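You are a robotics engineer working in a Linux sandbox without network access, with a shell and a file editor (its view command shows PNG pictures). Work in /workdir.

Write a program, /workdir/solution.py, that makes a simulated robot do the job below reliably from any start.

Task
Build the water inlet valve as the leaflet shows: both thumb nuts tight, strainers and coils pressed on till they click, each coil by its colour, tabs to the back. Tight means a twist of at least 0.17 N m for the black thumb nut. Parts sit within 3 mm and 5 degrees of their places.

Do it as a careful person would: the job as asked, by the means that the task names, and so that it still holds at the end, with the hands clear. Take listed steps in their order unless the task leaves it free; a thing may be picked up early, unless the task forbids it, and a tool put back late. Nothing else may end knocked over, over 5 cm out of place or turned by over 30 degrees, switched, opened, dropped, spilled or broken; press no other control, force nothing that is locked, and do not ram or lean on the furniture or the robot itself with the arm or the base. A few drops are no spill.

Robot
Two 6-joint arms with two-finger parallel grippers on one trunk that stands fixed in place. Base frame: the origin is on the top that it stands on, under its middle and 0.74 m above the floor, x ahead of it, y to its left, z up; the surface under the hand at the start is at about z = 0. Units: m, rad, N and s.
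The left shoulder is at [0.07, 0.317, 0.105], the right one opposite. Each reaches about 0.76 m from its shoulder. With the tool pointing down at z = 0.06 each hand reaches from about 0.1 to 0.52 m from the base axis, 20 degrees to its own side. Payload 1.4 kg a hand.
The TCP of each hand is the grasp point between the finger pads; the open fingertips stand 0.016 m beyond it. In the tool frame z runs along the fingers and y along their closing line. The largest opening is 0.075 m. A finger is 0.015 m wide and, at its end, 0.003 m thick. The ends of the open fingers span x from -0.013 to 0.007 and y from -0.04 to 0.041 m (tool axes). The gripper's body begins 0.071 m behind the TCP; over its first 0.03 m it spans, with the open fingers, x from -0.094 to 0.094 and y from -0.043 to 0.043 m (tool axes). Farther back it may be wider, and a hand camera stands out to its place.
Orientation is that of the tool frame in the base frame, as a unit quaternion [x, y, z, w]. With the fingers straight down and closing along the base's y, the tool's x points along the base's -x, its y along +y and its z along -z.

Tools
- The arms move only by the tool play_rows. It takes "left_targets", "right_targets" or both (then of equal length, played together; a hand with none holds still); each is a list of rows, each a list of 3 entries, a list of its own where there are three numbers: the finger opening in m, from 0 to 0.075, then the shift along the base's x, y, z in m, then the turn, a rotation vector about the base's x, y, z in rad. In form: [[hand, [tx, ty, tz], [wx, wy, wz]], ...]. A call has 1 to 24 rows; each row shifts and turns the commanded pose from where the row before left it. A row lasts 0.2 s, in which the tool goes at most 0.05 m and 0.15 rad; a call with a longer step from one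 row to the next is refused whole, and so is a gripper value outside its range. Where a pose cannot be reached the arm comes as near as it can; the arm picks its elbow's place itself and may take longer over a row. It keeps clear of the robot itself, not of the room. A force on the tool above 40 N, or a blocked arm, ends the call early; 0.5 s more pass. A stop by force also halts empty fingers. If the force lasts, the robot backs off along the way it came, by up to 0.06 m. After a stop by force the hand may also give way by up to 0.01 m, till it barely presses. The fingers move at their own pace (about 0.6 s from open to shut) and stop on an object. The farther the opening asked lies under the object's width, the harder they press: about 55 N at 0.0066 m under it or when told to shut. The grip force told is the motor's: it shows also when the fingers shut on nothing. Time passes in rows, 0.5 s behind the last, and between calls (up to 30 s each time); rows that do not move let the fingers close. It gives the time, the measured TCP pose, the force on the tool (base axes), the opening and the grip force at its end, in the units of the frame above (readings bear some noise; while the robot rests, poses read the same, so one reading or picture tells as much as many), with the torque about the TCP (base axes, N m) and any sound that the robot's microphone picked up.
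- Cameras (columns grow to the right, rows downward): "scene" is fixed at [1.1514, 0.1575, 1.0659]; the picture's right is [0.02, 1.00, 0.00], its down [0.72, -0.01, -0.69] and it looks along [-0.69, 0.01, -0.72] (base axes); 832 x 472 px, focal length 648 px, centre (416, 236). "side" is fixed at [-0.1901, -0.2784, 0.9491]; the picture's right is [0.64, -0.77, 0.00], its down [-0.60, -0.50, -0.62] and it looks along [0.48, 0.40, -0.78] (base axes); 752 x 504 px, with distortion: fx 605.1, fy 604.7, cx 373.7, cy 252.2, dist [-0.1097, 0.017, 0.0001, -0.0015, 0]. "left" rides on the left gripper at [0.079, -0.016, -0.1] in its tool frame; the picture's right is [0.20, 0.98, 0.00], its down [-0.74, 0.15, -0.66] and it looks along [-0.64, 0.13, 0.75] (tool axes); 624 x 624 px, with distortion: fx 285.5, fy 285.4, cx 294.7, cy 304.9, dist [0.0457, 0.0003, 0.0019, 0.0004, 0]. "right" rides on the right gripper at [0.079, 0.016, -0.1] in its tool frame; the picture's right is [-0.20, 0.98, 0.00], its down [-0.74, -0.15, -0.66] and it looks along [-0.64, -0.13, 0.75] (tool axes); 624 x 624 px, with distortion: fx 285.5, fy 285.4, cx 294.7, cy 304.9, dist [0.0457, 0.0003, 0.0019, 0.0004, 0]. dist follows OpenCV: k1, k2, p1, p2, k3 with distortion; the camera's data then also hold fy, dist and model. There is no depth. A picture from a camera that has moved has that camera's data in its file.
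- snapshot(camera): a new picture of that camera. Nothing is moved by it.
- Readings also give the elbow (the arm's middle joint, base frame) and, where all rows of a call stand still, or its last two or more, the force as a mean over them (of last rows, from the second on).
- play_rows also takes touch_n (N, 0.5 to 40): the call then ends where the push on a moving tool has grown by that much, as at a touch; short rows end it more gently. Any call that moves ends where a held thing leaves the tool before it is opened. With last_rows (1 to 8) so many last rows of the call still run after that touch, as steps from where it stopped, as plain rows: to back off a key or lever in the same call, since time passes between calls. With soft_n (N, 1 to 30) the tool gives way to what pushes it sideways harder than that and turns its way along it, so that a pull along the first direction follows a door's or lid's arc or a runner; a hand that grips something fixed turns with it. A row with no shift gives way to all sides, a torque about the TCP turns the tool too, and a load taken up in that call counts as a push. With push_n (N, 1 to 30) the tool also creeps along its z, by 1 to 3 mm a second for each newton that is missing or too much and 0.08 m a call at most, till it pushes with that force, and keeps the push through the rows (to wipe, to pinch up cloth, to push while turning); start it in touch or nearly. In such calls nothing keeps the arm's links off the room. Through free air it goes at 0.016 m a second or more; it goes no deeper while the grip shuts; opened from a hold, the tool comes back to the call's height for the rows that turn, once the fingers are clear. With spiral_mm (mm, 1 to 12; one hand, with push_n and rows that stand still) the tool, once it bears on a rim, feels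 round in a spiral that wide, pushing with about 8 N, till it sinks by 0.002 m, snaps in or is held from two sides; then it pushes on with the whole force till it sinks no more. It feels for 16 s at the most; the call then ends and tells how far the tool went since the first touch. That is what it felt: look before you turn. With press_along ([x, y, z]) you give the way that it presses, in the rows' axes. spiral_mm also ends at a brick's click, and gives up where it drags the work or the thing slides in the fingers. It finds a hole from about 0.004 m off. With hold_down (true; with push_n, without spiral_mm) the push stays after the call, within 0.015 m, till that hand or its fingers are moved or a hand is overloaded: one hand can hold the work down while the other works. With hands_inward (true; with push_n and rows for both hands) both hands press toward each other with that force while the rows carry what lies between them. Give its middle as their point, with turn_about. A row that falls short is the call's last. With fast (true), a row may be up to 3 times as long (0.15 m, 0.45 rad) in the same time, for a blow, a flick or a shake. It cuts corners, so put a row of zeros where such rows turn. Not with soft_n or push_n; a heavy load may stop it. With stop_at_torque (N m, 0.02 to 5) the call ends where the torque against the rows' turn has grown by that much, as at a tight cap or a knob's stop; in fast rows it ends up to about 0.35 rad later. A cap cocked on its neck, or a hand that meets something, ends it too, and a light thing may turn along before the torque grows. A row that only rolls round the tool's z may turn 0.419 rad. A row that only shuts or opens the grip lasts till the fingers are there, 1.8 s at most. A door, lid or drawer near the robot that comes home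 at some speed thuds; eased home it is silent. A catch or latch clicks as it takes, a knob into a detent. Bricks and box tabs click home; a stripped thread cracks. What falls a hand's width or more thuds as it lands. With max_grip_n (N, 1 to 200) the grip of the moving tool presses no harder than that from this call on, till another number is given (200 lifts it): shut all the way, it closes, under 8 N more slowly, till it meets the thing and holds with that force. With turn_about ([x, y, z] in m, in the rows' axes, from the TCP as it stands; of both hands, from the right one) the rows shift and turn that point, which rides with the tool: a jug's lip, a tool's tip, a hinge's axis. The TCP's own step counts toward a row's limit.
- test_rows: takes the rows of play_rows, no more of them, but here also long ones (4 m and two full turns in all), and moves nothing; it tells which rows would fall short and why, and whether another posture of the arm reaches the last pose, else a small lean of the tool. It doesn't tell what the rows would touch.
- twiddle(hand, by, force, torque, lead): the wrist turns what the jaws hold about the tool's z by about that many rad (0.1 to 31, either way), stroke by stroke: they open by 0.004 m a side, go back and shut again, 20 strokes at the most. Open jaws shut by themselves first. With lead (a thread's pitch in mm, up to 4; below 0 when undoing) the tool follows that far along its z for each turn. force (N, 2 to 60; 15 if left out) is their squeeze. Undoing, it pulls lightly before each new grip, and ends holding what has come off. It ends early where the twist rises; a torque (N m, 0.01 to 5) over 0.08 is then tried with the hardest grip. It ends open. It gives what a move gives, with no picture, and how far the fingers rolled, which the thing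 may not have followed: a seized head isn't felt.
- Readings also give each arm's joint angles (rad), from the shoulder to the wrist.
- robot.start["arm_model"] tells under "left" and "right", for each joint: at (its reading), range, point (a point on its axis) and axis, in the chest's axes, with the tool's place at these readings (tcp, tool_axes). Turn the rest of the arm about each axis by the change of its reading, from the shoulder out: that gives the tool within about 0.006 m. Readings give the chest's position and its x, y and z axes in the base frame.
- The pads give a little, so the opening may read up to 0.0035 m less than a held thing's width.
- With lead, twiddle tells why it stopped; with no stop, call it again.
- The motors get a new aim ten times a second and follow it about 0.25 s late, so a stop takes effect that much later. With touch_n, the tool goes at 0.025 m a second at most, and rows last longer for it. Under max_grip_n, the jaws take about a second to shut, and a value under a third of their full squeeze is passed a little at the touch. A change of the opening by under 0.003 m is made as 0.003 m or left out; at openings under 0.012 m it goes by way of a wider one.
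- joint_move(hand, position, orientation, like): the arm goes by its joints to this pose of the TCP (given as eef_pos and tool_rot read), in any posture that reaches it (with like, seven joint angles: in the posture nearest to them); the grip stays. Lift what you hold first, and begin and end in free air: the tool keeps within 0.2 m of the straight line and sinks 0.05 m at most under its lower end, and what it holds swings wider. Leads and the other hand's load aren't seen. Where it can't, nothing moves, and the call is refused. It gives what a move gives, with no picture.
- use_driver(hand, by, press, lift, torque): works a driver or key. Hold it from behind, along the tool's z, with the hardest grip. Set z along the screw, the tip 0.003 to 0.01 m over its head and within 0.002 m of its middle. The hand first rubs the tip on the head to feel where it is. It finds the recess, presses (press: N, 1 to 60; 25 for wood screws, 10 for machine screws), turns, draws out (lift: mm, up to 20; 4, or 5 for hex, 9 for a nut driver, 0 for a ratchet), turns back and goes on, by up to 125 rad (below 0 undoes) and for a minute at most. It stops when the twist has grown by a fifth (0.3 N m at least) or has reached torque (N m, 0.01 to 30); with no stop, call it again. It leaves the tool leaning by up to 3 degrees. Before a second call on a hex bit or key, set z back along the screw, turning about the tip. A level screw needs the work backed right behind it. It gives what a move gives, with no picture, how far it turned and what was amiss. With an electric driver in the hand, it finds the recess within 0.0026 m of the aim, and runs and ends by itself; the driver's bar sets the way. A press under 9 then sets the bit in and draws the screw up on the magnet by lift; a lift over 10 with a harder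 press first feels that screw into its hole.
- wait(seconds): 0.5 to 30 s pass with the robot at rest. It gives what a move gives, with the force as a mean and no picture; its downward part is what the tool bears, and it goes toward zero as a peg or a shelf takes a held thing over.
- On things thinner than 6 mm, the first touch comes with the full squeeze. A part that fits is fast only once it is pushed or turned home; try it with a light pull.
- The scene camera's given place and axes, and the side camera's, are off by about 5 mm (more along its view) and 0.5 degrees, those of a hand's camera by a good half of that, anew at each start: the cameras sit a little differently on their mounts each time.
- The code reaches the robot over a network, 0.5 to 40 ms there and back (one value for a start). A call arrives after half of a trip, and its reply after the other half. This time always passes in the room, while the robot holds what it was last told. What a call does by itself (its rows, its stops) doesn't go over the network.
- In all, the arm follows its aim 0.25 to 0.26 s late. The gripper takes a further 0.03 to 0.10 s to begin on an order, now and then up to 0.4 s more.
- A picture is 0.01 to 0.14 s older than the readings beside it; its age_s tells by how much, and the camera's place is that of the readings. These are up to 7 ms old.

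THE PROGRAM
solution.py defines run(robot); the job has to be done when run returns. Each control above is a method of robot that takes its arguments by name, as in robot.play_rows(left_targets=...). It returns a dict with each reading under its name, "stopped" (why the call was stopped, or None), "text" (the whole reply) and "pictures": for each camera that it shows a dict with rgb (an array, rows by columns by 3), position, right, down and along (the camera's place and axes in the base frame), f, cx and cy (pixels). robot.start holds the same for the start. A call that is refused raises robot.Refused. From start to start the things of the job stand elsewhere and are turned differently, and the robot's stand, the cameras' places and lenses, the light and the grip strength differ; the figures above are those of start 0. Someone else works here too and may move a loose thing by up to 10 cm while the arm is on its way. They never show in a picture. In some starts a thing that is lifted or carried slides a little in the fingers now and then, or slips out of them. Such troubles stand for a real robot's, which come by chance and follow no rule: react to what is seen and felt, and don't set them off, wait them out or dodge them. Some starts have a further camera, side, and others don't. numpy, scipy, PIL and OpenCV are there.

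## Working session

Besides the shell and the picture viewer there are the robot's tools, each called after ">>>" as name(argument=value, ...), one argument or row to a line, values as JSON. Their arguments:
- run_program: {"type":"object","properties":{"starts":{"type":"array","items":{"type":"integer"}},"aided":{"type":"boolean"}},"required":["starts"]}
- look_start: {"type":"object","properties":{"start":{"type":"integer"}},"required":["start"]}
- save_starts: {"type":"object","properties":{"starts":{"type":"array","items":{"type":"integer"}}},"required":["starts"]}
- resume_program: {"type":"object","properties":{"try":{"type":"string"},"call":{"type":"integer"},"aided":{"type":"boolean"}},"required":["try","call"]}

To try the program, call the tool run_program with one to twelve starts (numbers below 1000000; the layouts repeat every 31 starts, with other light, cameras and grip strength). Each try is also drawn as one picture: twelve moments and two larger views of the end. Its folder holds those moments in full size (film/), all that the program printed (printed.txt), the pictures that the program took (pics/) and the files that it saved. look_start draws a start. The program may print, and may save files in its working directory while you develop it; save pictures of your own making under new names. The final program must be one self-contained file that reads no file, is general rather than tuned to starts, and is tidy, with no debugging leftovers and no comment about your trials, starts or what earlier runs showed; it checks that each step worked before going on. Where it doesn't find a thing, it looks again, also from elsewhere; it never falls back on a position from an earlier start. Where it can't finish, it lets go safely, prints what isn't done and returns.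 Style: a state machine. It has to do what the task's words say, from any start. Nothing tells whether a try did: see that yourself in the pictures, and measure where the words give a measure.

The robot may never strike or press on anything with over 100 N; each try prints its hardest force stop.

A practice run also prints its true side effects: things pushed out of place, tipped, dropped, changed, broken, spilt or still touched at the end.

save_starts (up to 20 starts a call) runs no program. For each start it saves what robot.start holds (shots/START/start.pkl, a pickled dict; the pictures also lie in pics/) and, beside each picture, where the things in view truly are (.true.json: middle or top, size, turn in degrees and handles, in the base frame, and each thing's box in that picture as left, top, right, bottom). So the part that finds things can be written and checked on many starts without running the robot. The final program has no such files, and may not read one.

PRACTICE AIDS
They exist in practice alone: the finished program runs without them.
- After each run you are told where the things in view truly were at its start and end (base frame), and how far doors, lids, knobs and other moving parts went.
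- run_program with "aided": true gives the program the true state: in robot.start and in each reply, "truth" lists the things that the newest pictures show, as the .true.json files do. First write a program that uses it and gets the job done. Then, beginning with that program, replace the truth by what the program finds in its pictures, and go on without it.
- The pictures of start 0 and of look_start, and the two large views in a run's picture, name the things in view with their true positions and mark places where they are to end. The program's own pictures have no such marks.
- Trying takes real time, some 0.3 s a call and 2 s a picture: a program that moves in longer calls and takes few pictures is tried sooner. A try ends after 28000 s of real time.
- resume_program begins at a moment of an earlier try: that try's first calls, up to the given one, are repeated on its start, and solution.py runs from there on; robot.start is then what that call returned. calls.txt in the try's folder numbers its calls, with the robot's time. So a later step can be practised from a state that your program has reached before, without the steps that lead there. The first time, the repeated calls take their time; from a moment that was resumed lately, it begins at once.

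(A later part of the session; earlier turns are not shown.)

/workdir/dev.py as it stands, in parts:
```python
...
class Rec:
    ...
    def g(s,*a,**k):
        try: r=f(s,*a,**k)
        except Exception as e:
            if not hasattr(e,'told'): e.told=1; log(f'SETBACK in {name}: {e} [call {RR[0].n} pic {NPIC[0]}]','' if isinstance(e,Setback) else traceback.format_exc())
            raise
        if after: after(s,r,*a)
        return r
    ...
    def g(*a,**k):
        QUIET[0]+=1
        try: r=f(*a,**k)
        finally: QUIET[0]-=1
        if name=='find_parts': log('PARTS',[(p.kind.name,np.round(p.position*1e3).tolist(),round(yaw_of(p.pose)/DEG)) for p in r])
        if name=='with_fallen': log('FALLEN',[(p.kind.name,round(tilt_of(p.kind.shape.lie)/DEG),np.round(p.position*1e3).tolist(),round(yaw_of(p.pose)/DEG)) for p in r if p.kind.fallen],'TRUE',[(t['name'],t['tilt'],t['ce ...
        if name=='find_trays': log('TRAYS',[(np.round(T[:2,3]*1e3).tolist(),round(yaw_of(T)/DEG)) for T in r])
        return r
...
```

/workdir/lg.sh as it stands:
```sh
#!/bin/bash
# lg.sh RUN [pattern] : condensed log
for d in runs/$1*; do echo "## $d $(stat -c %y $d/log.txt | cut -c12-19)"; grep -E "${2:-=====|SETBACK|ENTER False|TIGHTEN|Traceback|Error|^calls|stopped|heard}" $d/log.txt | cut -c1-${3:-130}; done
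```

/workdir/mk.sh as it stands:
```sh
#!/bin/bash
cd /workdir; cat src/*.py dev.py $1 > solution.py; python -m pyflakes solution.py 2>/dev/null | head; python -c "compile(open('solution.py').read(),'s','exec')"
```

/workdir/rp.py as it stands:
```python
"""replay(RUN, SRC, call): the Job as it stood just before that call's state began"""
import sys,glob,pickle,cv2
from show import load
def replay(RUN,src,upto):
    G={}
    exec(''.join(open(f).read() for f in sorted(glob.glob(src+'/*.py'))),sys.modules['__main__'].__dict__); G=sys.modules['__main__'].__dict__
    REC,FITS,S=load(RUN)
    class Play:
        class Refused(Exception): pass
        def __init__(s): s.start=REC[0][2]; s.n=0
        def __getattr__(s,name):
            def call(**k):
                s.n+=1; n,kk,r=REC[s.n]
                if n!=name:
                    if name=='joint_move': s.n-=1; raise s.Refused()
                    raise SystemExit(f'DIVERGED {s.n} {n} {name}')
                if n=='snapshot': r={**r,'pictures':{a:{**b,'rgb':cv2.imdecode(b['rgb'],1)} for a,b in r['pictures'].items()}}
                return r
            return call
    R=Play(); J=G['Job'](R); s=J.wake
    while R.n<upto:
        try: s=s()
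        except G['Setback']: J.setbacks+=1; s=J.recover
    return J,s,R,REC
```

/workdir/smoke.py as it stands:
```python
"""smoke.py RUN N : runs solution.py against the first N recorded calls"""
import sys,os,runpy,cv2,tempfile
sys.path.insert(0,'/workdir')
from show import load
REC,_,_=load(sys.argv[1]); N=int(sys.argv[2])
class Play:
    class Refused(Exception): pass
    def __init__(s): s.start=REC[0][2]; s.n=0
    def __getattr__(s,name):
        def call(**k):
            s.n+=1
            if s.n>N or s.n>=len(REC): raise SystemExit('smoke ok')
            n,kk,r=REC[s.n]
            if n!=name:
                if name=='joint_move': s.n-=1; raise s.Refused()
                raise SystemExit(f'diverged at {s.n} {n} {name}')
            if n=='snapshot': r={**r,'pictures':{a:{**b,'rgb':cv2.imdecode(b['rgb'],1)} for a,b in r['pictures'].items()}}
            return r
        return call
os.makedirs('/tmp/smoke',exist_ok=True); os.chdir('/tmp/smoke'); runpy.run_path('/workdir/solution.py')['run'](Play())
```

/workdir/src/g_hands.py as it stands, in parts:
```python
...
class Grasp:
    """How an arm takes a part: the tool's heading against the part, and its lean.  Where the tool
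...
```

```bash
cd /workdir; ./lg.sh 043_start415 "=====|SETBACK|DRAGG|TAKEN|HELD|SLID|LOWER|settle False" 200; STEPS=1 python mkres.py 042_start407 455
```

```text
## runs/043_start415 02:01:23
===== clamp plate at +0 mm call 515 t 722.1 wall 639 left part [218.61  65.36   8.54] heading 180 lean 0 cost 3.93 place None
   settle False calls=10 from [ 0.71 -2.09 -3.77] [-0.32 -0.37 -0.18] to [ 0.6  -1.78 -3.62] [-0.31 -0.41 -0.21]
   settle False calls=10 from [ 0.6  -1.78 -3.62] [-0.31 -0.41 -0.21] to [ 0.73 -1.86 -3.65] [ 0.04 -0.15 -0.21]
SETBACK in take: the fingers did not get round the clamp plate [call 541 pic 5] 
===== clamp plate at +0 mm call 587 t 829.2 wall 804 right part [220.18  66.06   8.46] heading 0 lean 0 cost 7.38 place (array([110.,   0.]), 90)
 TAKEN gap 0.0374 held [-0.04  0.11 15.93] tilt 0.1
 HELD 16 [ 0.14  0.09 14.33] by [ 0.18 -0.02 -1.59] [-7.7   1.99  0.03]
   settle False calls=14 from [1.13 2.52 0.65] [ 0.71 -0.62  0.16] to [1.15 2.41 0.6 ] [ 0.68 -0.61  0.2 ]
 LOWER short 7.5 F [-0.6  3.1  7.9]
===== clamp plate at +0 mm call 629 t 889.3 wall 892 left part [108.69  -2.66   5.97] heading 180 lean 0 cost 0.02 place None
   settle False calls=10 from [-0.72 -2.18 -3.79] [-0.38 -0.15 -0.35] to [ 0.4  -0.37 -0.81] [-0.33 -0.56 -0.25]
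 TAKEN gap 0.0374 held [-0.48 -0.01 16.9 ] tilt 0.6
 HELD 20 [-0.26  0.31 17.  ] by [0.22 0.31 0.1 ] [ 0.3  -0.53  0.06]
SETBACK in insert: the clamp plate slipped out of the fingers [call 651 pic 20] 
===== clamp plate at +0 mm call 666 t 937.0 wall 950 left part [287.09 187.5   56.77] heading 0 lean 0 cost 0.65 place None
 TAKEN gap 0.0378 held [-0.03 -0.07 12.63] tilt 0.4
 HELD 25 [ 0.14  0.13 12.45] by [ 0.18  0.21 -0.18] [ 3.06 -4.82 -0.07]
   settle False calls=16 from [-1.87 -1.77 -2.85] [0.41 0.28 0.16] to [-0.03 -0.04 -0.19] [ 0.09  0.3  -0.08]
 LOWER short -0.9 F [ 0.5 -0.6  1.6]
resume at call 456 state search
```

>>> resume_program(
  try="042_start407",
  call=456,
  aided=true,
)

```text
start 407: the program ran to its end; ended at 843 s after 174 calls; force stops 0; side effects: none; picture: runs/044_start407/film.png
truly, at the start (base frame, m): valve body middle [0.271, 0.192, 0.033], turned 5.0 degrees; diaphragm middle [0.137, 0.639, 0.007], turned 152.0 degrees; guide tube middle [0.326, 0.53, 0.027], turned -90.0 degrees; diaphragm middle [0.238, 0.548, 0.011], turned -157.0 degrees; guide tube middle [0.326, 0.46, 0.027], turned -90.0 degrees; diaphragm middle [0.256, 0.39, 0.011], turned -90.0 degrees; guide tube middle [0.326, 0.39, 0.027], turned -90.0 degrees; clamp plate middle [0.354, -0.1, 0.018], turned -90.0 degrees; black thumb nut middle [0.421, -0.04, 0.011], turned -90.0 degrees; strainer middle [0.396, 0.475, 0.013], turned -90.0 degrees; black thumb nut middle [0.421, -0.12, 0.011], turned -90.0 degrees; strainer middle [0.396, 0.405, 0.013], turned -90.0 degrees; red coil middle [0.228, -0.091, 0.019], turned -60.0 degrees; white coil middle [0.247, -0.151, 0.019], turned 116.0 degrees; blue coil middle [0.26, -0.028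, 0.019], turned -90.0 degrees; seal tray middle [0.334, 0.46, 0.007], turned -90.0 degrees
truly, at the end (base frame, m): valve body middle [0.271, 0.192, 0.033], turned 5.0 degrees; diaphragm middle [0.316, 0.21, 0.04], turned -7.0 degrees; guide tube middle [0.316, 0.21, 0.06], turned 140.0 degrees; guide tube middle [0.27, 0.206, 0.06], turned 157.0 degrees; diaphragm middle [0.224, 0.201, 0.04], turned 156.0 degrees; guide tube middle [0.224, 0.201, 0.06], turned 170.0 degrees; clamp plate middle [0.27, 0.206, 0.053], turned 5.0 degrees; black thumb nut middle [0.422, -0.04, 0.011], turned -90.0 degrees; strainer middle [0.396, 0.475, 0.013], turned -90.0 degrees; black thumb nut middle [0.422, -0.12, 0.011], turned -90.0 degrees; strainer middle [0.396, 0.405, 0.013], turned -90.0 degrees; red coil middle [0.229, -0.091, 0.019], turned -60.0 degrees; white coil middle [0.248, -0.15, 0.019], turned 116.0 degrees; blue coil middle [0.26, -0.028, 0.019], turned -90.0 degrees; seal tray middle [0.334, 0.46, 0.007], turned -90.0 degrees; coil tray middle [0.335, -0.1, 0.008], turned -90.0 degrees
Not done: thumb nut at -88 mm, thumb nut at +88 mm, strainer at -23 mm, strainer at +23 mm, red coil at -46 mm, white coil at +0 mm, blue coil at +46 mm.
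```

```bash
cd /workdir; ./lg.sh 044_start407 "=====|SETBACK|DRAGG|TAKEN|HELD|SLID|LOWER|settle False" 200; ./lg.sh 042_start407 "===== dia|SETBACK|TAKEN|HELD|SLID|LOWER|ENTER|ALIGNED|INSEAT|truth" 150 | head -64
```

```text
## runs/044_start407 02:19:51
===== clamp plate at +0 mm call 479 t 657.0 wall 703 right part [164.35 -21.64  -0.55] heading 0 lean 0 cost 6.36 place (array([110.,  -4.]), 90)
   settle False calls=10 from [-0.53  1.68 -4.73] [ 0.27 -0.34  0.32] to [-0.53  2.32 -0.95] [0.47 0.07 0.19]
 TAKEN gap 0.0375 held [-2.53  0.04 17.03] tilt 0.4
 HELD 6 [-1.99 -0.31 17.13] by [ 0.54 -0.36  0.1 ] [-0.91 -1.14  0.18]
 LOWER short 1.9 F [-1.2 -1.5  0.8]
===== clamp plate at +0 mm call 514 t 705.7 wall 757 left part [109.23  -2.97   0.42] heading 180 lean 0 cost 0.02 place None
   settle False calls=10 from [-0.5  -2.07 -4.82] [-0.1  -0.36 -0.37] to [ 0.26 -0.55 -1.07] [ 0.42 -0.64 -0.32]
 TAKEN gap 0.0375 held [-0.45 -0.   17.17] tilt 0.7
 HELD 10 [-0.48  0.34 17.1 ] by [-0.03  0.34 -0.07] [0.29 0.17 0.34]
   settle False calls=16 from [-0.85 -1.04 -2.44] [ 0.41  0.11 -0.1 ] to [-0.76  0.45  4.47] [-0.48 -0.37 -0.01]
   settle False calls=16 from [-0.08  0.56  4.3 ] [-0.59 -0.52  0.03] to [ 0.25 -0.12 -0.06] [ 0.32  0.19 -0.08]
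 LOWER short -0.3 F [ 2.1 -0.7  3.7]
## runs/042_start407 01:36:27
===== diaphragm at -46 mm call 121 t 203.2 wall 210 left part [250.41 388.32   4.25] heading 30 lean 0 cost 0.01 place None
 TAKEN gap 0.0103 held [-0.31  0.2  22.37] tilt 1.0
 HELD 30 [-0.54  0.62 22.27] by [-0.22  0.42 -0.11] [ 0.12  0.1  -0.  ]
 ALIGNED [ 1.34 -0.49  2.49] [-0.28 -0.13 -0.02] call 148
 ENTER True [-0.84 -0.16 -5.48] F [-1.9  2.6  1.2]
 LOWER short -2.2 F [ 0.9 -0.8  0.6]
 INSEAT 34 [-0.2   0.34  7.64] [-1.99  0.57  0.28]
   truth diaphragm [-46.95  14.15  40.  ] yaw 151 tilt 0
SETBACK in check: the diaphragm at -46 mm is not home [call 155 pic 34] 
 INSEAT 35 [-0.18  0.26  0.72] [-0.41  0.48  0.  ]
   truth diaphragm [-46.95  14.15  40.  ] yaw 151 tilt 0
===== diaphragm at +0 mm call 165 t 255.1 wall 282 left part [232.83 550.06   3.26] heading 60 lean 0 cost 0.01 place None
 TAKEN gap 0.0103 held [-1.13  0.16 22.56] tilt 1.3
 HELD 38 [-1.24  0.66 22.49] by [-0.11  0.5  -0.07] [ 0.06  0.08 -0.  ]
 ALIGNED [ 0.9  -0.06  2.3 ] [-0.25 -0.04  0.28] call 187
 ENTER False [ 1.42 -0.01  9.67] F [ 0.7 -0.7  0. ]
 ALIGNED [ 1.   -0.2   3.23] [-0.05  0.05 -0.06] call 206
 ENTER True [-1.4   0.09 -5.3 ] F [-2.8  1.5  1.1]
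 LOWER short -3.2 F [ 1.5 -0.5  0.7]
 INSEAT 44 [-0.07  0.12  0.52] [-0.39  0.08 -0.  ]
   truth diaphragm [-0.69 15.12 40.  ] yaw 53 tilt 0
===== diaphragm at +46 mm call 215 t 317.3 wall 360 left part [130.64 640.88   4.38] heading 75 lean 0 cost 0.01 place None
 TAKEN gap 0.0103 held [-0.3   0.09 22.8 ] tilt 1.0
 HELD 47 [ 1.01  0.32 22.84] by [1.31 0.23 0.04] [ 0.21 -0.17  0.  ]
 ALIGNED [ 1.06 -0.15  2.68] [-0.28  0.11  0.34] call 242
 ENTER True [-1.07  0.15 -5.2 ] F [-2.3  1.5  1. ]
 LOWER short -2.7 F [ 2.2 -1.2  0. ]
 INSEAT 51 [ 0.31 -1.42  9.07] [-28.61  -8.65   1.68]
   truth diaphragm [45.4 14.1 40. ] yaw -12 tilt 0
SETBACK in check: the diaphragm at +46 mm is not home [call 249 pic 51] 
 INSEAT 52 [-0.4  -0.07  1.02] [-0.58  0.37 -0.  ]
   truth diaphragm [45.4 14.1 40. ] yaw -12 tilt 0
 TAKEN gap 0.0105 held [ 0.53  0.34 39.6 ] tilt 0.6
 HELD 55 [ 0.89  0.44 39.01] by [ 0.36  0.11 -0.59] [ 0.95  0.28 -0.01]
 ALIGNED [ 1.07 -0.18  2.68] [ 0.26 -0.02 -0.41] call 279
 ENTER True [-0.57  0.09 -5.69] F [-1.7  1.7  2.4]
 LOWER short -0.0 F [-0.8  0.5  0.8]
 INSEAT 58 [-0.62  0.91  0.75] [-0.11  0.74 -0.  ]
   truth guide tube [-46.95  14.15  60.  ] yaw 166 tilt 0
 TAKEN gap 0.0107 held [-0.39  0.31 39.59] tilt 0.8
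 HELD 61 [-0.43  0.47 39.82] by [-0.04  0.16  0.23] [ 0.7   0.14 -0.01]
 ALIGNED [ 0.98 -0.71  3.08] [-0.46  0.08  0.13] call 333
 ENTER True [-1.27 -0.61 -5.93] F [-2.3  1.5  0.7]
 LOWER short -0.0 F [ 1.3 -0.8  0.3]
 INSEAT 67 [-0.93 -0.11 -0.67] [0.18 0.89 0.  ]
   truth guide tube [-0.77 14.12 60.  ] yaw 151 tilt 0
 TAKEN gap 0.011 held [ 1.1   0.33 40.44] tilt 0.9
 HELD 70 [ 1.38  0.45 40.56] by [0.29 0.11 0.12] [ 0.78  0.28 -0.01]
 ALIGNED [0.55 0.04 2.93] [ 0.14  0.07 -0.05] call 362
 ENTER False [0.75 0.58 6.92] F [ 0.  -0.3 -0.2]
 ALIGNED [ 0.91 -0.21  2.72] [-0.07  0.13  0.02] call 381
 ENTER True [-0.51 -0.02 -5.66] F [-2.6  1.3  0.4]
 LOWER short -0.2 F [ 1.5 -1.1  1.9]
 INSEAT 77 [-0.37 -0.56 -1.2 ] [-0.2   0.55 -0.  ]
   truth guide tube [45.49 15.09 60.  ] yaw 136 tilt 0
 TAKEN gap 0.0377 held [-0.2   0.   12.85] tilt 0.6
 HELD 80 [-0.14 -0.4  12.75] by [ 0.07 -0.4  -0.1 ] [-0.05  0.01 -0.01]
 LOWER short 4.8 F [0.4 2.1 5.5]
SETBACK in take: the fingers did not get round the clamp plate [call 452 pic 83] 
SETBACK in take: the fingers did not get round the clamp plate [call 503 pic 88] 
SETBACK in take: the fingers did not get round the clamp plate [call 556 pic 93] 
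 TAKEN gap 0.0375 held [ 1.45  0.01 16.87] tilt 0.8
 HELD 103 [ 1.81  0.35 16.88] by [0.36 0.34 0.01] [0.48 0.2  0.17]
```

```bash
cd /workdir; cat > exp/along.py <<'E'

_risk=Grasp.risk
Grasp.risk=lambda g:_risk(g)-400*abs(g.along)
E
STEPS=1 python mkres.py 042_start407 455 exp/along.py
```

```text
resume at call 456 state search
```

>>> resume_program(
  try="042_start407",
  call=456,
  aided=true,
)

```text
start 407: the program ran to its end; ended at 792 s after 124 calls; force stops 0; side effects: none; picture: runs/045_start407/film.png
truly, at the start (base frame, m): valve body middle [0.271, 0.192, 0.033], turned 5.0 degrees; diaphragm middle [0.137, 0.639, 0.007], turned 152.0 degrees; guide tube middle [0.326, 0.53, 0.027], turned -90.0 degrees; diaphragm middle [0.238, 0.548, 0.011], turned -157.0 degrees; guide tube middle [0.326, 0.46, 0.027], turned -90.0 degrees; diaphragm middle [0.256, 0.39, 0.011], turned -90.0 degrees; guide tube middle [0.326, 0.39, 0.027], turned -90.0 degrees; clamp plate middle [0.354, -0.1, 0.018], turned -90.0 degrees; black thumb nut middle [0.421, -0.04, 0.011], turned -90.0 degrees; strainer middle [0.396, 0.475, 0.013], turned -90.0 degrees; black thumb nut middle [0.421, -0.12, 0.011], turned -90.0 degrees; strainer middle [0.396, 0.405, 0.013], turned -90.0 degrees; red coil middle [0.228, -0.091, 0.019], turned -60.0 degrees; white coil middle [0.247, -0.151, 0.019], turned 116.0 degrees; blue coil middle [0.26, -0.028, 0.019], turned -90.0 degrees; seal tray middle [0.334, 0.46, 0.007], turned -90.0 degrees
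truly, at the end (base frame, m): valve body middle [0.271, 0.192, 0.033], turned 5.0 degrees; guide tube middle [0.315, 0.21, 0.06], turned 141.0 degrees; guide tube middle [0.269, 0.206, 0.06], turned 157.0 degrees; guide tube middle [0.224, 0.202, 0.06], turned 171.0 degrees; clamp plate middle [0.27, 0.206, 0.053], turned 5.0 degrees; black thumb nut middle [0.422, -0.04, 0.011], turned -90.0 degrees; strainer middle [0.396, 0.475, 0.013], turned -90.0 degrees; black thumb nut middle [0.422, -0.12, 0.011], turned -90.0 degrees; strainer middle [0.396, 0.405, 0.013], turned -90.0 degrees; red coil middle [0.229, -0.091, 0.019], turned -60.0 degrees; white coil middle [0.248, -0.15, 0.019], turned 116.0 degrees; blue coil middle [0.26, -0.028, 0.019], turned -90.0 degrees; seal tray middle [0.334, 0.46, 0.007], turned -90.0 degrees; coil tray middle [0.335, -0.1, 0.008], turned -90.0 degrees; valve leaflet middle [0.598, 0.169, 0.133], turned -90.0 degrees
Not done: thumb nut at -88 mm, thumb nut at +88 mm, strainer at -23 mm, strainer at +23 mm, red coil at -46 mm, white coil at +0 mm, blue coil at +46 mm.
```

```bash
cd /workdir; ./lg.sh 045_start407 "=====|SETBACK|DRAGG|TAKEN|HELD|SLID|LOWER|settle False|fit.*plate" 200
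```

```text
## runs/045_start407 02:25:25
===== clamp plate at +0 mm call 479 t 657.5 wall 35 right part [163.69 -21.48  -0.82] heading 0 lean 0 cost -6.57 place (array([110.,  -4.]), 90)
   fit#4 clamp plate q=0.95 n=157 at [165.12 -22.72  -0.94] tilt 1.0 moved [-0.35  0.23 -0.13] [ 0.11  0.03 -0.44]
   fit#5 clamp plate q=0.91 n=157 at [163.83 -22.18  -1.11] tilt 1.2 moved [ 0.04  0.26 -0.17] [0.02 0.17 0.33]
   settle False calls=10 from [-0.29  1.07 -5.75] [ 0.05 -0.1   0.1 ] to [ 0.18  1.56 -1.2 ] [ 0.33 -0.49  0.29]
 TAKEN gap 0.0375 held [38.29 -0.18 17.52] tilt 0.6
 HELD 6 [38.5  -0.54 17.38] by [ 0.21 -0.36 -0.13] [-0.64 -0.86 -0.31]
 LOWER short 1.6 F [ 0.4 -0.1  1.2]
===== clamp plate at +0 mm call 518 t 711.1 wall 97 left part [109.5   -1.17   0.14] heading 180 lean 0 cost 0.02 place None
   fit#8 clamp plate q=0.82 n=190 at [107.4    0.78   2.01] tilt 0.5 moved [-0.17  1.01  1.87] [-0.41  0.3  -0.47]
   fit#9 clamp plate q=0.80 n=190 at [107.     0.78   1.89] tilt 0.7 moved [ 0.1   0.1  -0.12] [ 0.01  0.27 -0.02]
   settle False calls=10 from [-0.15 -0.34 -5.06] [ 0.01 -0.27 -0.29] to [ 0.39 -0.64 -1.37] [-0.03 -0.44 -0.29]
 TAKEN gap 0.0375 held [-0.61 -0.   17.19] tilt 0.6
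 HELD 10 [-1.19  0.33 17.18] by [-0.58  0.34 -0.01] [ 0.32 -0.65  0.34]
 LOWER short -0.3 F [2.  0.1 2.4]
```

```bash
cd /workdir; cp -r src ds/src_046; ./mk.sh; python smoke.py 028_start52 130
```

```text
smoke ok
```

>>> run_program(
  starts=[416,417,418,419,420,421,422,423,424,425,426,427],
  aided=true,
)

```text
start 416: the program ran to its end; ended at 1780 s after 1216 calls; force stops 0; side effects: none; picture: runs/046_start416/film.png
truly, at the start (base frame, m): valve body middle [0.318, 0.178, 0.033], turned 17.0 degrees; diaphragm middle [0.063, 0.458, 0.007], turned 43.0 degrees; guide tube middle [0.326, 0.53, 0.027], turned -90.0 degrees; diaphragm middle [0.134, 0.42, 0.007], turned -171.0 degrees; guide tube middle [0.326, 0.46, 0.027], turned -90.0 degrees; diaphragm middle [0.256, 0.39, 0.011], turned -90.0 degrees; guide tube middle [0.326, 0.39, 0.027], turned -90.0 degrees; clamp plate middle [0.354, -0.1, 0.018], turned -90.0 degrees; black thumb nut middle [0.421, -0.04, 0.011], turned -90.0 degrees; strainer middle [0.396, 0.475, 0.013], turned -90.0 degrees; black thumb nut middle [0.421, -0.12, 0.011], turned -90.0 degrees; strainer middle [0.396, 0.405, 0.013], turned -90.0 degrees; red coil middle [0.26, -0.1, 0.019], turned -90.0 degrees; white coil middle [0.251, -0.197, 0.019], turned -38.0 degrees; blue coil middle [0.26, -0.028, 0.019], turned -90.0 degrees; coil tray middle [0.334, -0.1, 0.008], turned -90.0 degrees
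truly, at the end (base frame, m): valve body middle [0.318, 0.178, 0.033], turned 17.0 degrees; diaphragm middle [0.315, 0.191, 0.04], turned -134.0 degrees; guide tube middle [0.358, 0.206, 0.06], turned 153.0 degrees; diaphragm middle [0.271, 0.177, 0.04], turned 31.0 degrees; guide tube middle [0.314, 0.192, 0.06], turned 169.0 degrees; diaphragm middle [0.358, 0.204, 0.04], turned 166.0 degrees; guide tube middle [0.27, 0.177, 0.06], turned -176.0 degrees; clamp plate middle [0.314, 0.191, 0.053], turned 17.0 degrees; black thumb nut middle [0.23, 0.165, 0.061], turned 99.0 degrees; strainer middle [0.349, 0.157, 0.034], turned 108.0 degrees; black thumb nut middle [0.398, 0.218, 0.061], turned 174.0 degrees; strainer middle [0.305, 0.143, 0.034], turned 123.0 degrees; red coil middle [0.269, 0.181, 0.07], turned 18.0 degrees; white coil middle [0.313, 0.195, 0.07], turned 16.0 degrees; blue coil middle [0.357, 0.208, 0.07], turned 18.0 degrees; seal tray middle [0.334, 0.46, 0.007], turned -90.0 degrees
Setback: the guide tube at +46 mm does not go in.
Setback: the white coil is no longer where it was.
The valve is built.

start 417: the program ran to its end; ended at 1642 s after 1109 calls; force stops 0; side effects: none; picture: runs/046_start417/film.png
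truly, at the start (base frame, m): valve body middle [0.304, 0.185, 0.033], turned 29.0 degrees; diaphragm middle [0.13, 0.475, 0.007], turned 50.0 degrees; guide tube middle [0.326, 0.53, 0.027], turned -90.0 degrees; diaphragm middle [0.173, 0.415, 0.007], turned 167.0 degrees; guide tube middle [0.326, 0.46, 0.027], turned -90.0 degrees; diaphragm middle [0.256, 0.39, 0.011], turned -90.0 degrees; guide tube middle [0.326, 0.39, 0.027], turned -90.0 degrees; clamp plate middle [0.354, -0.1, 0.018], turned -90.0 degrees; black thumb nut middle [0.421, -0.04, 0.011], turned -90.0 degrees; strainer middle [0.396, 0.475, 0.013], turned -90.0 degrees; black thumb nut middle [0.421, -0.12, 0.011], turned -90.0 degrees; strainer middle [0.396, 0.405, 0.013], turned -90.0 degrees; red coil middle [0.262, -0.109, 0.019], turned -94.0 degrees; white coil middle [0.264, -0.19, 0.019], turned 97.0 degrees; blue coil middle [0.26, -0.028, 0.019], turned -90.0 degrees; coil tray middle [0.334, -0.1, 0.008], turned -90.0 degrees
truly, at the end (base frame, m): valve body middle [0.304, 0.186, 0.033], turned 29.0 degrees; diaphragm middle [0.297, 0.198, 0.04], turned -85.0 degrees; guide tube middle [0.337, 0.221, 0.06], turned 164.0 degrees; diaphragm middle [0.256, 0.176, 0.04], turned 108.0 degrees; guide tube middle [0.296, 0.198, 0.06], turned -179.0 degrees; diaphragm middle [0.337, 0.22, 0.04], turned 178.0 degrees; guide tube middle [0.257, 0.175, 0.06], turned -164.0 degrees; clamp plate middle [0.296, 0.197, 0.053], turned 29.0 degrees; black thumb nut middle [0.22, 0.155, 0.061], turned 124.0 degrees; strainer middle [0.338, 0.172, 0.034], turned 122.0 degrees; black thumb nut middle [0.373, 0.241, 0.061], turned -24.0 degrees; strainer middle [0.298, 0.149, 0.034], turned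 121.0 degrees; red coil middle [0.255, 0.178, 0.07], turned 30.0 degrees; white coil middle [0.295, 0.201, 0.07], turned 30.0 degrees; blue coil middle [0.335, 0.224, 0.07], turned 30.0 degrees; seal tray middle [0.334, 0.46, 0.007], turned -90.0 degrees
The valve is built.

start 418: the program ran to its end; ended at 1750 s after 1184 calls; force stops 0; side effects: none; picture: runs/046_start418/film.png
truly, at the start (base frame, m): valve body middle [0.239, -0.077, 0.033], turned -23.0 degrees; diaphragm middle [0.201, 0.254, 0.011], turned -110.0 degrees; guide tube middle [0.276, 0.28, 0.027], turned -90.0 degrees; diaphragm middle [0.013, 0.169, 0.007], turned -59.0 degrees; guide tube middle [0.276, 0.21, 0.027], turned -90.0 degrees; diaphragm middle [0.206, 0.14, 0.011], turned -90.0 degrees; guide tube middle [0.276, 0.14, 0.027], turned -90.0 degrees; clamp plate middle [0.304, -0.35, 0.018], turned -90.0 degrees; black thumb nut middle [0.371, -0.29, 0.011], turned -90.0 degrees; strainer middle [0.346, 0.225, 0.013], turned -90.0 degrees; black thumb nut middle [0.371, -0.37, 0.011], turned -90.0 degrees; strainer middle [0.346, 0.155, 0.013], turned -90.0 degrees; red coil middle [0.21, -0.35, 0.019], turned -90.0 degrees; white coil middle [0.169, -0.453, 0.02], turned 35.0 degrees; blue coil middle [0.21, -0.278, 0.019], turned -90.0 degrees; coil tray middle [0.284, -0.35, 0.008], turned -90.0 degrees
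truly, at the end (base frame, m): valve body middle [0.239, -0.077, 0.033], turned -23.0 degrees; diaphragm middle [0.287, -0.083, 0.04], turned -178.0 degrees; guide tube middle [0.286, -0.083, 0.06], turned 142.0 degrees; diaphragm middle [0.245, -0.065, 0.04], turned 172.0 degrees; guide tube middle [0.244, -0.064, 0.06], turned 157.0 degrees; diaphragm middle [0.203, -0.047, 0.04], turned 171.0 degrees; guide tube middle [0.202, -0.047, 0.06], turned 157.0 degrees; clamp plate middle [0.243, -0.065, 0.053], turned -23.0 degrees; black thumb nut middle [0.163, -0.03, 0.061], turned -136.0 degrees; strainer middle [0.249, -0.113, 0.034], turned -158.0 degrees; black thumb nut middle [0.325, -0.099, 0.061], turned 39.0 degrees; strainer middle [0.206, -0.095, 0.034], turned -157.0 degrees; red coil middle [0.203, -0.043, 0.07], turned -24.0 degrees; white coil middle [0.246, -0.061, 0.07], turned -23.0 degrees; blue coil middle [0.288, -0.079, 0.07], turned -24.0 degrees; coil tray middle [0.284, -0.35, 0.008], turned -90.0 degrees
The valve is built.

start 419: the program ran to its end; ended at 1599 s after 1051 calls; force stops 0; side effects: none; picture: runs/046_start419/film.png
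truly, at the start (base frame, m): valve body middle [0.252, 0.184, 0.033], turned 150.0 degrees; diaphragm middle [0.245, 0.463, 0.011], turned 133.0 degrees; guide tube middle [0.326, 0.53, 0.027], turned -90.0 degrees; diaphragm middle [0.182, 0.509, 0.007], turned -35.0 degrees; guide tube middle [0.326, 0.46, 0.027], turned -90.0 degrees; diaphragm middle [0.256, 0.39, 0.011], turned -90.0 degrees; guide tube middle [0.326, 0.39, 0.027], turned -90.0 degrees; clamp plate middle [0.354, -0.1, 0.018], turned -90.0 degrees; black thumb nut middle [0.421, -0.04, 0.011], turned -90.0 degrees; strainer middle [0.396, 0.475, 0.013], turned -90.0 degrees; black thumb nut middle [0.421, -0.12, 0.011], turned -90.0 degrees; strainer middle [0.396, 0.405, 0.013], turned -90.0 degrees; red coil middle [0.234, -0.079, 0.019], turned -3.0 degrees; white coil middle [0.269, -0.185, 0.019], turned 17.0 degrees; blue coil middle [0.26, -0.028, 0.019], turned -90.0 degrees; coil tray middle [0.334, -0.1, 0.008], turned -90.0 degrees
truly, at the end (base frame, m): valve body middle [0.251, 0.185, 0.033], turned 150.0 degrees; diaphragm middle [0.205, 0.195, 0.04], turned -31.0 degrees; guide tube middle [0.204, 0.195, 0.06], turned 106.0 degrees; diaphragm middle [0.245, 0.173, 0.04], turned 34.0 degrees; guide tube middle [0.244, 0.173, 0.06], turned 122.0 degrees; diaphragm middle [0.284, 0.15, 0.04], turned 122.0 degrees; guide tube middle [0.285, 0.15, 0.06], turned 137.0 degrees; clamp plate middle [0.244, 0.173, 0.053], turned -30.0 degrees; black thumb nut middle [0.321, 0.129, 0.061], turned 47.0 degrees; strainer middle [0.246, 0.221, 0.034], turned -105.0 degrees; black thumb nut middle [0.168, 0.216, 0.061], turned -145.0 degrees; strainer middle [0.286, 0.199, 0.034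], turned -104.0 degrees; red coil middle [0.283, 0.147, 0.07], turned 150.0 degrees; white coil middle [0.243, 0.169, 0.07], turned 151.0 degrees; blue coil middle [0.203, 0.192, 0.07], turned 151.0 degrees; seal tray middle [0.334, 0.46, 0.007], turned -90.0 degrees
The valve is built.

start 420: the program ran to its end; ended at 1819 s after 1247 calls; force stops 0; side effects: none; picture: runs/046_start420/film.png
truly, at the start (base frame, m): valve body middle [0.224, -0.076, 0.033], turned -136.0 degrees; diaphragm middle [0.172, 0.261, 0.011], turned -2.0 degrees; guide tube middle [0.276, 0.28, 0.027], turned -90.0 degrees; diaphragm middle [0.17, 0.191, 0.011], turned 107.0 degrees; guide tube middle [0.276, 0.21, 0.027], turned -90.0 degrees; diaphragm middle [0.206, 0.14, 0.011], turned -90.0 degrees; guide tube middle [0.276, 0.14, 0.027], turned -90.0 degrees; clamp plate middle [0.304, -0.35, 0.018], turned -90.0 degrees; black thumb nut middle [0.371, -0.29, 0.011], turned -90.0 degrees; strainer middle [0.346, 0.225, 0.013], turned -90.0 degrees; black thumb nut middle [0.371, -0.37, 0.011], turned -90.0 degrees; strainer middle [0.346, 0.155, 0.013], turned -90.0 degrees; red coil middle [0.21, -0.35, 0.019], turned -90.0 degrees; white coil middle [0.167, -0.404, 0.02], turned 87.0 degrees; blue coil middle [0.21, -0.278, 0.019], turned -90.0 degrees; coil tray middle [0.284, -0.35, 0.008], turned -90.0 degrees
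truly, at the end (base frame, m): valve body middle [0.224, -0.077, 0.033], turned -136.0 degrees; diaphragm middle [0.2, -0.118, 0.04], turned 103.0 degrees; guide tube middle [0.201, -0.119, 0.06], turned -151.0 degrees; diaphragm middle [0.233, -0.086, 0.04], turned 47.0 degrees; guide tube middle [0.233, -0.087, 0.06], turned 14.0 degrees; diaphragm middle [0.267, -0.055, 0.04], turned -49.0 degrees; guide tube middle [0.266, -0.055, 0.06], turned -136.0 degrees; clamp plate middle [0.233, -0.087, 0.053], turned 44.0 degrees; black thumb nut middle [0.297, -0.026, 0.061], turned 106.0 degrees; strainer middle [0.187, -0.072, 0.034], turned 14.0 degrees; black thumb nut middle [0.17, -0.148, 0.061], turned 110.0 degrees; strainer middle [0.22, -0.04, 0.034], turned 14.0 degrees; red coil middle [0.269, -0.057, 0.07], turned -136.0 degrees; white coil middle [0.236, -0.089, 0.07], turned -136.0 degrees; blue coil middle [0.203, -0.121, 0.07], turned -137.0 degrees; coil tray middle [0.284, -0.35, 0.008], turned -90.0 degrees
Setback: the diaphragm is no longer where it was.
The valve is built.

start 421: the program ran to its end; ended at 1571 s after 1078 calls; force stops 0; side effects: none; picture: runs/046_start421/film.png
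truly, at the start (base frame, m): valve body middle [0.339, 0.195, 0.033], turned -32.0 degrees; diaphragm middle [0.07, 0.529, 0.007], turned -36.0 degrees; guide tube middle [0.326, 0.53, 0.027], turned -90.0 degrees; diaphragm middle [0.239, 0.555, 0.011], turned -70.0 degrees; guide tube middle [0.326, 0.46, 0.027], turned -90.0 degrees; diaphragm middle [0.256, 0.39, 0.011], turned -90.0 degrees; guide tube middle [0.326, 0.39, 0.027], turned -90.0 degrees; clamp plate middle [0.354, -0.1, 0.018], turned -90.0 degrees; black thumb nut middle [0.421, -0.04, 0.011], turned -90.0 degrees; strainer middle [0.396, 0.475, 0.013], turned -90.0 degrees; black thumb nut middle [0.421, -0.12, 0.011], turned -90.0 degrees; strainer middle [0.396, 0.405, 0.013], turned -90.0 degrees; red coil middle [0.225, -0.122, 0.019], turned 75.0 degrees; white coil middle [0.233, -0.203, 0.019], turned 158.0 degrees; blue coil middle [0.26, -0.028, 0.019], turned -90.0 degrees; seal tray middle [0.334, 0.46, 0.007], turned -90.0 degrees
truly, at the end (base frame, m): valve body middle [0.339, 0.195, 0.033], turned -32.0 degrees; diaphragm middle [0.346, 0.207, 0.04], turned -66.0 degrees; guide tube middle [0.385, 0.183, 0.06], turned -76.0 degrees; diaphragm middle [0.385, 0.183, 0.04], turned -101.0 degrees; guide tube middle [0.346, 0.207, 0.06], turned -62.0 degrees; diaphragm middle [0.307, 0.231, 0.04], turned -60.0 degrees; guide tube middle [0.306, 0.231, 0.06], turned -46.0 degrees; clamp plate middle [0.345, 0.207, 0.053], turned -32.0 degrees; black thumb nut middle [0.271, 0.253, 0.061], turned -131.0 degrees; strainer middle [0.343, 0.159, 0.034], turned 75.0 degrees; black thumb nut middle [0.421, 0.161, 0.061], turned 126.0 degrees; strainer middle [0.304, 0.183, 0.034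], turned 75.0 degrees; red coil middle [0.309, 0.234, 0.07], turned -31.0 degrees; white coil middle [0.348, 0.21, 0.07], turned -31.0 degrees; blue coil middle [0.387, 0.186, 0.07], turned -30.0 degrees; seal tray middle [0.334, 0.46, 0.007], turned -90.0 degrees
Setback: the white coil is no longer where it was.
The valve is built.

start 422: the program ran to its end; ended at 1888 s after 1309 calls; force stops 0; side effects: none; picture: runs/046_start422/film.png
truly, at the start (base frame, m): valve body middle [0.271, -0.047, 0.033], turned -178.0 degrees; diaphragm middle [0.177, 0.315, 0.007], turned 85.0 degrees; guide tube middle [0.326, 0.33, 0.027], turned -90.0 degrees; diaphragm middle [0.262, 0.414, 0.007], turned 104.0 degrees; guide tube middle [0.326, 0.26, 0.027], turned -90.0 degrees; diaphragm middle [0.256, 0.19, 0.011], turned -90.0 degrees; guide tube middle [0.326, 0.19, 0.027], turned -90.0 degrees; clamp plate middle [0.348, -0.28, 0.018], turned -89.0 degrees; black thumb nut middle [0.414, -0.22, 0.011], turned -89.0 degrees; strainer middle [0.396, 0.275, 0.013], turned -90.0 degrees; black thumb nut middle [0.415, -0.3, 0.011], turned -89.0 degrees; strainer middle [0.396, 0.205, 0.013], turned -90.0 degrees; red coil middle [0.248, -0.311, 0.019], turned 167.0 degrees; white coil middle [0.225, -0.369, 0.019], turned 80.0 degrees; blue coil middle [0.253, -0.21, 0.019], turned -89.0 degrees; seal tray middle [0.334, 0.26, 0.007], turned -90.0 degrees
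truly, at the end (base frame, m): valve body middle [0.271, -0.047, 0.033], turned -177.0 degrees; diaphragm middle [0.272, -0.06, 0.04], turned -46.0 degrees; guide tube middle [0.225, -0.063, 0.06], turned -102.0 degrees; diaphragm middle [0.226, -0.063, 0.04], turned -28.0 degrees; guide tube middle [0.271, -0.061, 0.06], turned -102.0 degrees; diaphragm middle [0.318, -0.059, 0.04], turned -104.0 degrees; guide tube middle [0.317, -0.059, 0.06], turned -101.0 degrees; clamp plate middle [0.271, -0.061, 0.053], turned -177.0 degrees; black thumb nut middle [0.184, -0.065, 0.061], turned -36.0 degrees; strainer middle [0.247, -0.019, 0.034], turned -42.0 degrees; black thumb nut middle [0.359, -0.057, 0.061], turned -111.0 degrees; strainer middle [0.293, -0.017, 0.034], turned -42.0 degrees; red coil middle [0.318, -0.062, 0.07], turned -178.0 degrees; white coil middle [0.272, -0.064, 0.07], turned -177.0 degrees; blue coil middle [0.226, -0.067, 0.07], turned -177.0 degrees; coil tray middle [0.328, -0.281, 0.008], turned -89.0 degrees
Setback: the thumb nut is no longer where it was.
The valve is built.

start 423: the program ran to its end; ended at 1621 s after 1082 calls; force stops 0; side effects: none; picture: runs/046_start423/film.png
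truly, at the start (base frame, m): valve body middle [0.336, 0.192, 0.033], turned -39.0 degrees; diaphragm middle [0.071, 0.491, 0.007], turned 72.0 degrees; guide tube middle [0.326, 0.53, 0.027], turned -90.0 degrees; diaphragm middle [0.149, 0.454, 0.007], turned -28.0 degrees; guide tube middle [0.326, 0.46, 0.027], turned -90.0 degrees; diaphragm middle [0.256, 0.39, 0.011], turned -90.0 degrees; guide tube middle [0.326, 0.39, 0.027], turned -90.0 degrees; clamp plate middle [0.351, -0.094, 0.018], turned -89.0 degrees; black thumb nut middle [0.417, -0.033, 0.011], turned -89.0 degrees; strainer middle [0.396, 0.475, 0.013], turned -90.0 degrees; black thumb nut middle [0.418, -0.113, 0.011], turned -89.0 degrees; strainer middle [0.396, 0.405, 0.013], turned -90.0 degrees; red coil middle [0.264, -0.082, 0.019], turned -117.0 degrees; white coil middle [0.258, -0.167, 0.019], turned -89.0 degrees; blue coil middle [0.256, -0.023, 0.019], turned -89.0 degrees; seal tray middle [0.334, 0.46, 0.007], turned -90.0 degrees
truly, at the end (base frame, m): valve body middle [0.336, 0.192, 0.033], turned -39.0 degrees; diaphragm middle [0.38, 0.174, 0.04], turned 33.0 degrees; guide tube middle [0.38, 0.173, 0.06], turned -84.0 degrees; diaphragm middle [0.309, 0.232, 0.04], turned -36.0 degrees; guide tube middle [0.344, 0.202, 0.06], turned -69.0 degrees; diaphragm middle [0.345, 0.203, 0.04], turned -68.0 degrees; guide tube middle [0.309, 0.231, 0.06], turned -53.0 degrees; clamp plate middle [0.343, 0.203, 0.053], turned -39.0 degrees; black thumb nut middle [0.276, 0.258, 0.061], turned 53.0 degrees; strainer middle [0.335, 0.155, 0.034], turned 52.0 degrees; black thumb nut middle [0.413, 0.147, 0.061], turned -156.0 degrees; strainer middle [0.3, 0.184, 0.034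], turned 51.0 degrees; red coil middle [0.311, 0.234, 0.07], turned -38.0 degrees; white coil middle [0.347, 0.205, 0.07], turned -39.0 degrees; blue coil middle [0.383, 0.176, 0.07], turned -38.0 degrees; seal tray middle [0.334, 0.46, 0.007], turned -90.0 degrees
The valve is built.

start 424: the program ran to its end; ended at 2953 s after 2676 calls; force stops 0; side effects: none; picture: runs/046_start424/film.png
truly, at the start (base frame, m): valve body middle [0.3, 0.211, 0.033], turned 3.0 degrees; diaphragm middle [0.111, 0.463, 0.007], turned -74.0 degrees; guide tube middle [0.326, 0.53, 0.027], turned -90.0 degrees; diaphragm middle [0.256, 0.46, 0.011], turned -90.0 degrees; guide tube middle [0.326, 0.46, 0.027], turned -90.0 degrees; diaphragm middle [0.256, 0.39, 0.011], turned -90.0 degrees; guide tube middle [0.326, 0.39, 0.027], turned -90.0 degrees; clamp plate middle [0.354, -0.1, 0.018], turned -90.0 degrees; black thumb nut middle [0.421, -0.04, 0.011], turned -90.0 degrees; strainer middle [0.396, 0.475, 0.013], turned -90.0 degrees; black thumb nut middle [0.421, -0.12, 0.011], turned -90.0 degrees; strainer middle [0.396, 0.405, 0.013], turned -90.0 degrees; red coil middle [0.239, -0.093, 0.019], turned -24.0 degrees; white coil middle [0.26, -0.172, 0.019], turned -90.0 degrees; blue coil middle [0.26, -0.028, 0.019], turned -90.0 degrees; coil tray middle [0.334, -0.1, 0.008], turned -90.0 degrees
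truly, at the end (base frame, m): valve body middle [0.3, 0.211, 0.033], turned 3.0 degrees; diaphragm middle [0.253, 0.222, 0.04], turned 141.0 degrees; guide tube middle [0.346, 0.228, 0.06], turned 156.0 degrees; diaphragm middle [0.345, 0.227, 0.04], turned 155.0 degrees; guide tube middle [0.299, 0.225, 0.06], turned 154.0 degrees; diaphragm middle [0.299, 0.225, 0.04], turned 169.0 degrees; guide tube middle [0.267, 0.222, 0.068], turned 175.0 degrees; clamp plate middle [0.152, 0.046, 0.002], turned -90.0 degrees; black thumb nut middle [0.421, -0.04, 0.011], turned -90.0 degrees; strainer middle [0.396, 0.475, 0.013], turned -90.0 degrees; black thumb nut middle [0.421, -0.12, 0.011], turned -90.0 degrees; strainer middle [0.396, 0.405, 0.013], turned -90.0 degrees; red coil middle [0.239, -0.093, 0.019], turned -24.0 degrees; white coil middle [0.259, -0.172, 0.019], turned -90.0 degrees; blue coil middle [0.259, -0.028, 0.019], turned -90.0 degrees; seal tray middle [0.334, 0.46, 0.007], turned -90.0 degrees
Setback: the clamp plate has swung in the fingers.
Setback: the clamp plate has swung in the fingers.
Setback: the clamp plate at +0 mm does not go in.
Setback: the clamp plate at +0 mm does not go in.
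Setback: the clamp plate has swung in the fingers.
Setback: the clamp plate has swung in the fingers.
Not done: clamp plate at +0 mm, thumb nut at -88 mm, thumb nut at +88 mm, strainer at -23 mm, strainer at +23 mm, red coil at -46 mm, white coil at +0 mm, blue coil at +46 mm.

start 425: the program ran to its end; ended at 1695 s after 1130 calls; force stops 0; side effects: none; picture: runs/046_start425/film.png
truly, at the start (base frame, m): valve body middle [0.337, 0.205, 0.033], turned 27.0 degrees; diaphragm middle [0.1, 0.484, 0.007], turned -49.0 degrees; guide tube middle [0.326, 0.53, 0.027], turned -90.0 degrees; diaphragm middle [0.256, 0.531, 0.011], turned -20.0 degrees; guide tube middle [0.326, 0.46, 0.027], turned -90.0 degrees; diaphragm middle [0.256, 0.39, 0.011], turned -90.0 degrees; guide tube middle [0.326, 0.39, 0.027], turned -90.0 degrees; clamp plate middle [0.354, -0.1, 0.018], turned -90.0 degrees; black thumb nut middle [0.421, -0.04, 0.011], turned -90.0 degrees; strainer middle [0.396, 0.475, 0.013], turned -90.0 degrees; black thumb nut middle [0.421, -0.12, 0.011], turned -90.0 degrees; strainer middle [0.396, 0.405, 0.013], turned -90.0 degrees; red coil middle [0.267, -0.119, 0.019], turned 164.0 degrees; white coil middle [0.22, -0.197, 0.019], turned 21.0 degrees; blue coil middle [0.26, -0.028, 0.019], turned -90.0 degrees; valve leaflet middle [0.58, 0.18, 0.133], turned -90.0 degrees
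truly, at the end (base frame, m): valve body middle [0.337, 0.205, 0.033], turned 27.0 degrees; diaphragm middle [0.29, 0.196, 0.04], turned 159.0 degrees; guide tube middle [0.372, 0.239, 0.06], turned 163.0 degrees; diaphragm middle [0.372, 0.238, 0.04], turned -145.0 degrees; guide tube middle [0.33, 0.218, 0.06], turned 179.0 degrees; diaphragm middle [0.331, 0.217, 0.04], turned 177.0 degrees; guide tube middle [0.29, 0.197, 0.06], turned -166.0 degrees; clamp plate middle [0.33, 0.217, 0.053], turned 27.0 degrees; black thumb nut middle [0.253, 0.177, 0.061], turned 108.0 degrees; strainer middle [0.371, 0.19, 0.034], turned 118.0 degrees; black thumb nut middle [0.409, 0.258, 0.061], turned -42.0 degrees; strainer middle [0.33, 0.169, 0.034], turned 118.0 degrees; red coil middle [0.288, 0.2, 0.07], turned 28.0 degrees; white coil middle [0.329, 0.221, 0.07], turned 27.0 degrees; blue coil middle [0.37, 0.242, 0.07], turned 27.0 degrees; seal tray middle [0.334, 0.46, 0.007], turned -90.0 degrees
Setback: the white coil slipped out of the fingers.
The valve is built.

start 426: the program ran to its end; ended at 1811 s after 1168 calls; force stops 0; side effects: none; picture: runs/046_start426/film.png
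truly, at the start (base frame, m): valve body middle [0.29, -0.073, 0.033], turned -26.0 degrees; diaphragm middle [0.124, 0.221, 0.007], turned -11.0 degrees; guide tube middle [0.326, 0.28, 0.027], turned -90.0 degrees; diaphragm middle [0.256, 0.21, 0.011], turned -90.0 degrees; guide tube middle [0.326, 0.21, 0.027], turned -90.0 degrees; diaphragm middle [0.256, 0.14, 0.011], turned -90.0 degrees; guide tube middle [0.326, 0.14, 0.027], turned -90.0 degrees; clamp plate middle [0.354, -0.35, 0.018], turned -90.0 degrees; black thumb nut middle [0.421, -0.29, 0.011], turned -90.0 degrees; strainer middle [0.396, 0.225, 0.013], turned -90.0 degrees; black thumb nut middle [0.421, -0.37, 0.011], turned -90.0 degrees; strainer middle [0.396, 0.155, 0.013], turned -90.0 degrees; red coil middle [0.239, -0.368, 0.019], turned -48.0 degrees; white coil middle [0.269, -0.458, 0.019], turned -15.0 degrees; blue coil middle [0.26, -0.278, 0.019], turned -90.0 degrees; coil tray middle [0.334, -0.35, 0.008], turned -90.0 degrees
truly, at the end (base frame, m): valve body middle [0.29, -0.073, 0.033], turned -26.0 degrees; diaphragm middle [0.295, -0.061, 0.04], turned -143.0 degrees; guide tube middle [0.336, -0.081, 0.06], turned -176.0 degrees; diaphragm middle [0.337, -0.081, 0.04], turned -147.0 degrees; guide tube middle [0.295, -0.06, 0.06], turned -161.0 degrees; diaphragm middle [0.255, -0.04, 0.04], turned 154.0 degrees; guide tube middle [0.254, -0.041, 0.06], turned -146.0 degrees; clamp plate middle [0.295, -0.061, 0.053], turned 154.0 degrees; black thumb nut middle [0.217, -0.022, 0.061], turned -142.0 degrees; strainer middle [0.297, -0.109, 0.034], turned -131.0 degrees; black thumb nut middle [0.375, -0.099, 0.061], turned 37.0 degrees; strainer middle [0.256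, -0.089, 0.034], turned -176.0 degrees; red coil middle [0.256, -0.037, 0.07], turned -26.0 degrees; white coil middle [0.297, -0.057, 0.07], turned -26.0 degrees; blue coil middle [0.339, -0.078, 0.07], turned -27.0 degrees; coil tray middle [0.334, -0.35, 0.008], turned -90.0 degrees
Setback: the clamp plate slipped out of the fingers.
The valve is built.

start 427: the program ran to its end; ended at 1564 s after 1036 calls; force stops 0; side effects: none; picture: runs/046_start427/film.png
truly, at the start (base frame, m): valve body middle [0.302, 0.181, 0.033], turned -171.0 degrees; diaphragm middle [0.075, 0.449, 0.007], turned -133.0 degrees; guide tube middle [0.326, 0.53, 0.027], turned -90.0 degrees; diaphragm middle [0.224, 0.449, 0.011], turned 54.0 degrees; guide tube middle [0.326, 0.46, 0.027], turned -90.0 degrees; diaphragm middle [0.256, 0.39, 0.011], turned -90.0 degrees; guide tube middle [0.326, 0.39, 0.027], turned -90.0 degrees; clamp plate middle [0.354, -0.1, 0.018], turned -90.0 degrees; black thumb nut middle [0.421, -0.04, 0.011], turned -90.0 degrees; strainer middle [0.396, 0.475, 0.013], turned -90.0 degrees; black thumb nut middle [0.421, -0.12, 0.011], turned -90.0 degrees; strainer middle [0.396, 0.405, 0.013], turned -90.0 degrees; red coil middle [0.239, -0.105, 0.019], turned -97.0 degrees; white coil middle [0.27, -0.207, 0.019], turned -94.0 degrees; blue coil middle [0.26, -0.028, 0.019], turned -90.0 degrees; coil tray middle [0.334, -0.1, 0.008], turned -90.0 degrees
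truly, at the end (base frame, m): valve body middle [0.302, 0.181, 0.033], turned -171.0 degrees; diaphragm middle [0.35, 0.175, 0.04], turned 41.0 degrees; guide tube middle [0.258, 0.16, 0.06], turned 144.0 degrees; diaphragm middle [0.259, 0.159, 0.04], turned -26.0 degrees; guide tube middle [0.304, 0.168, 0.06], turned 160.0 degrees; diaphragm middle [0.305, 0.167, 0.04], turned 159.0 degrees; guide tube middle [0.35, 0.174, 0.06], turned 175.0 degrees; clamp plate middle [0.304, 0.167, 0.053], turned 9.0 degrees; black thumb nut middle [0.391, 0.181, 0.061], turned 103.0 degrees; strainer middle [0.275, 0.206, 0.034], turned -96.0 degrees; black thumb nut middle [0.217, 0.153, 0.061], turned -134.0 degrees; strainer middle [0.32, 0.213, 0.034], turned -96.0 degrees; red coil middle [0.35, 0.171, 0.07], turned -170.0 degrees; white coil middle [0.305, 0.164, 0.07], turned -170.0 degrees; blue coil middle [0.259, 0.156, 0.07], turned -171.0 degrees; seal tray middle [0.334, 0.46, 0.007], turned -90.0 degrees
The valve is built.
```

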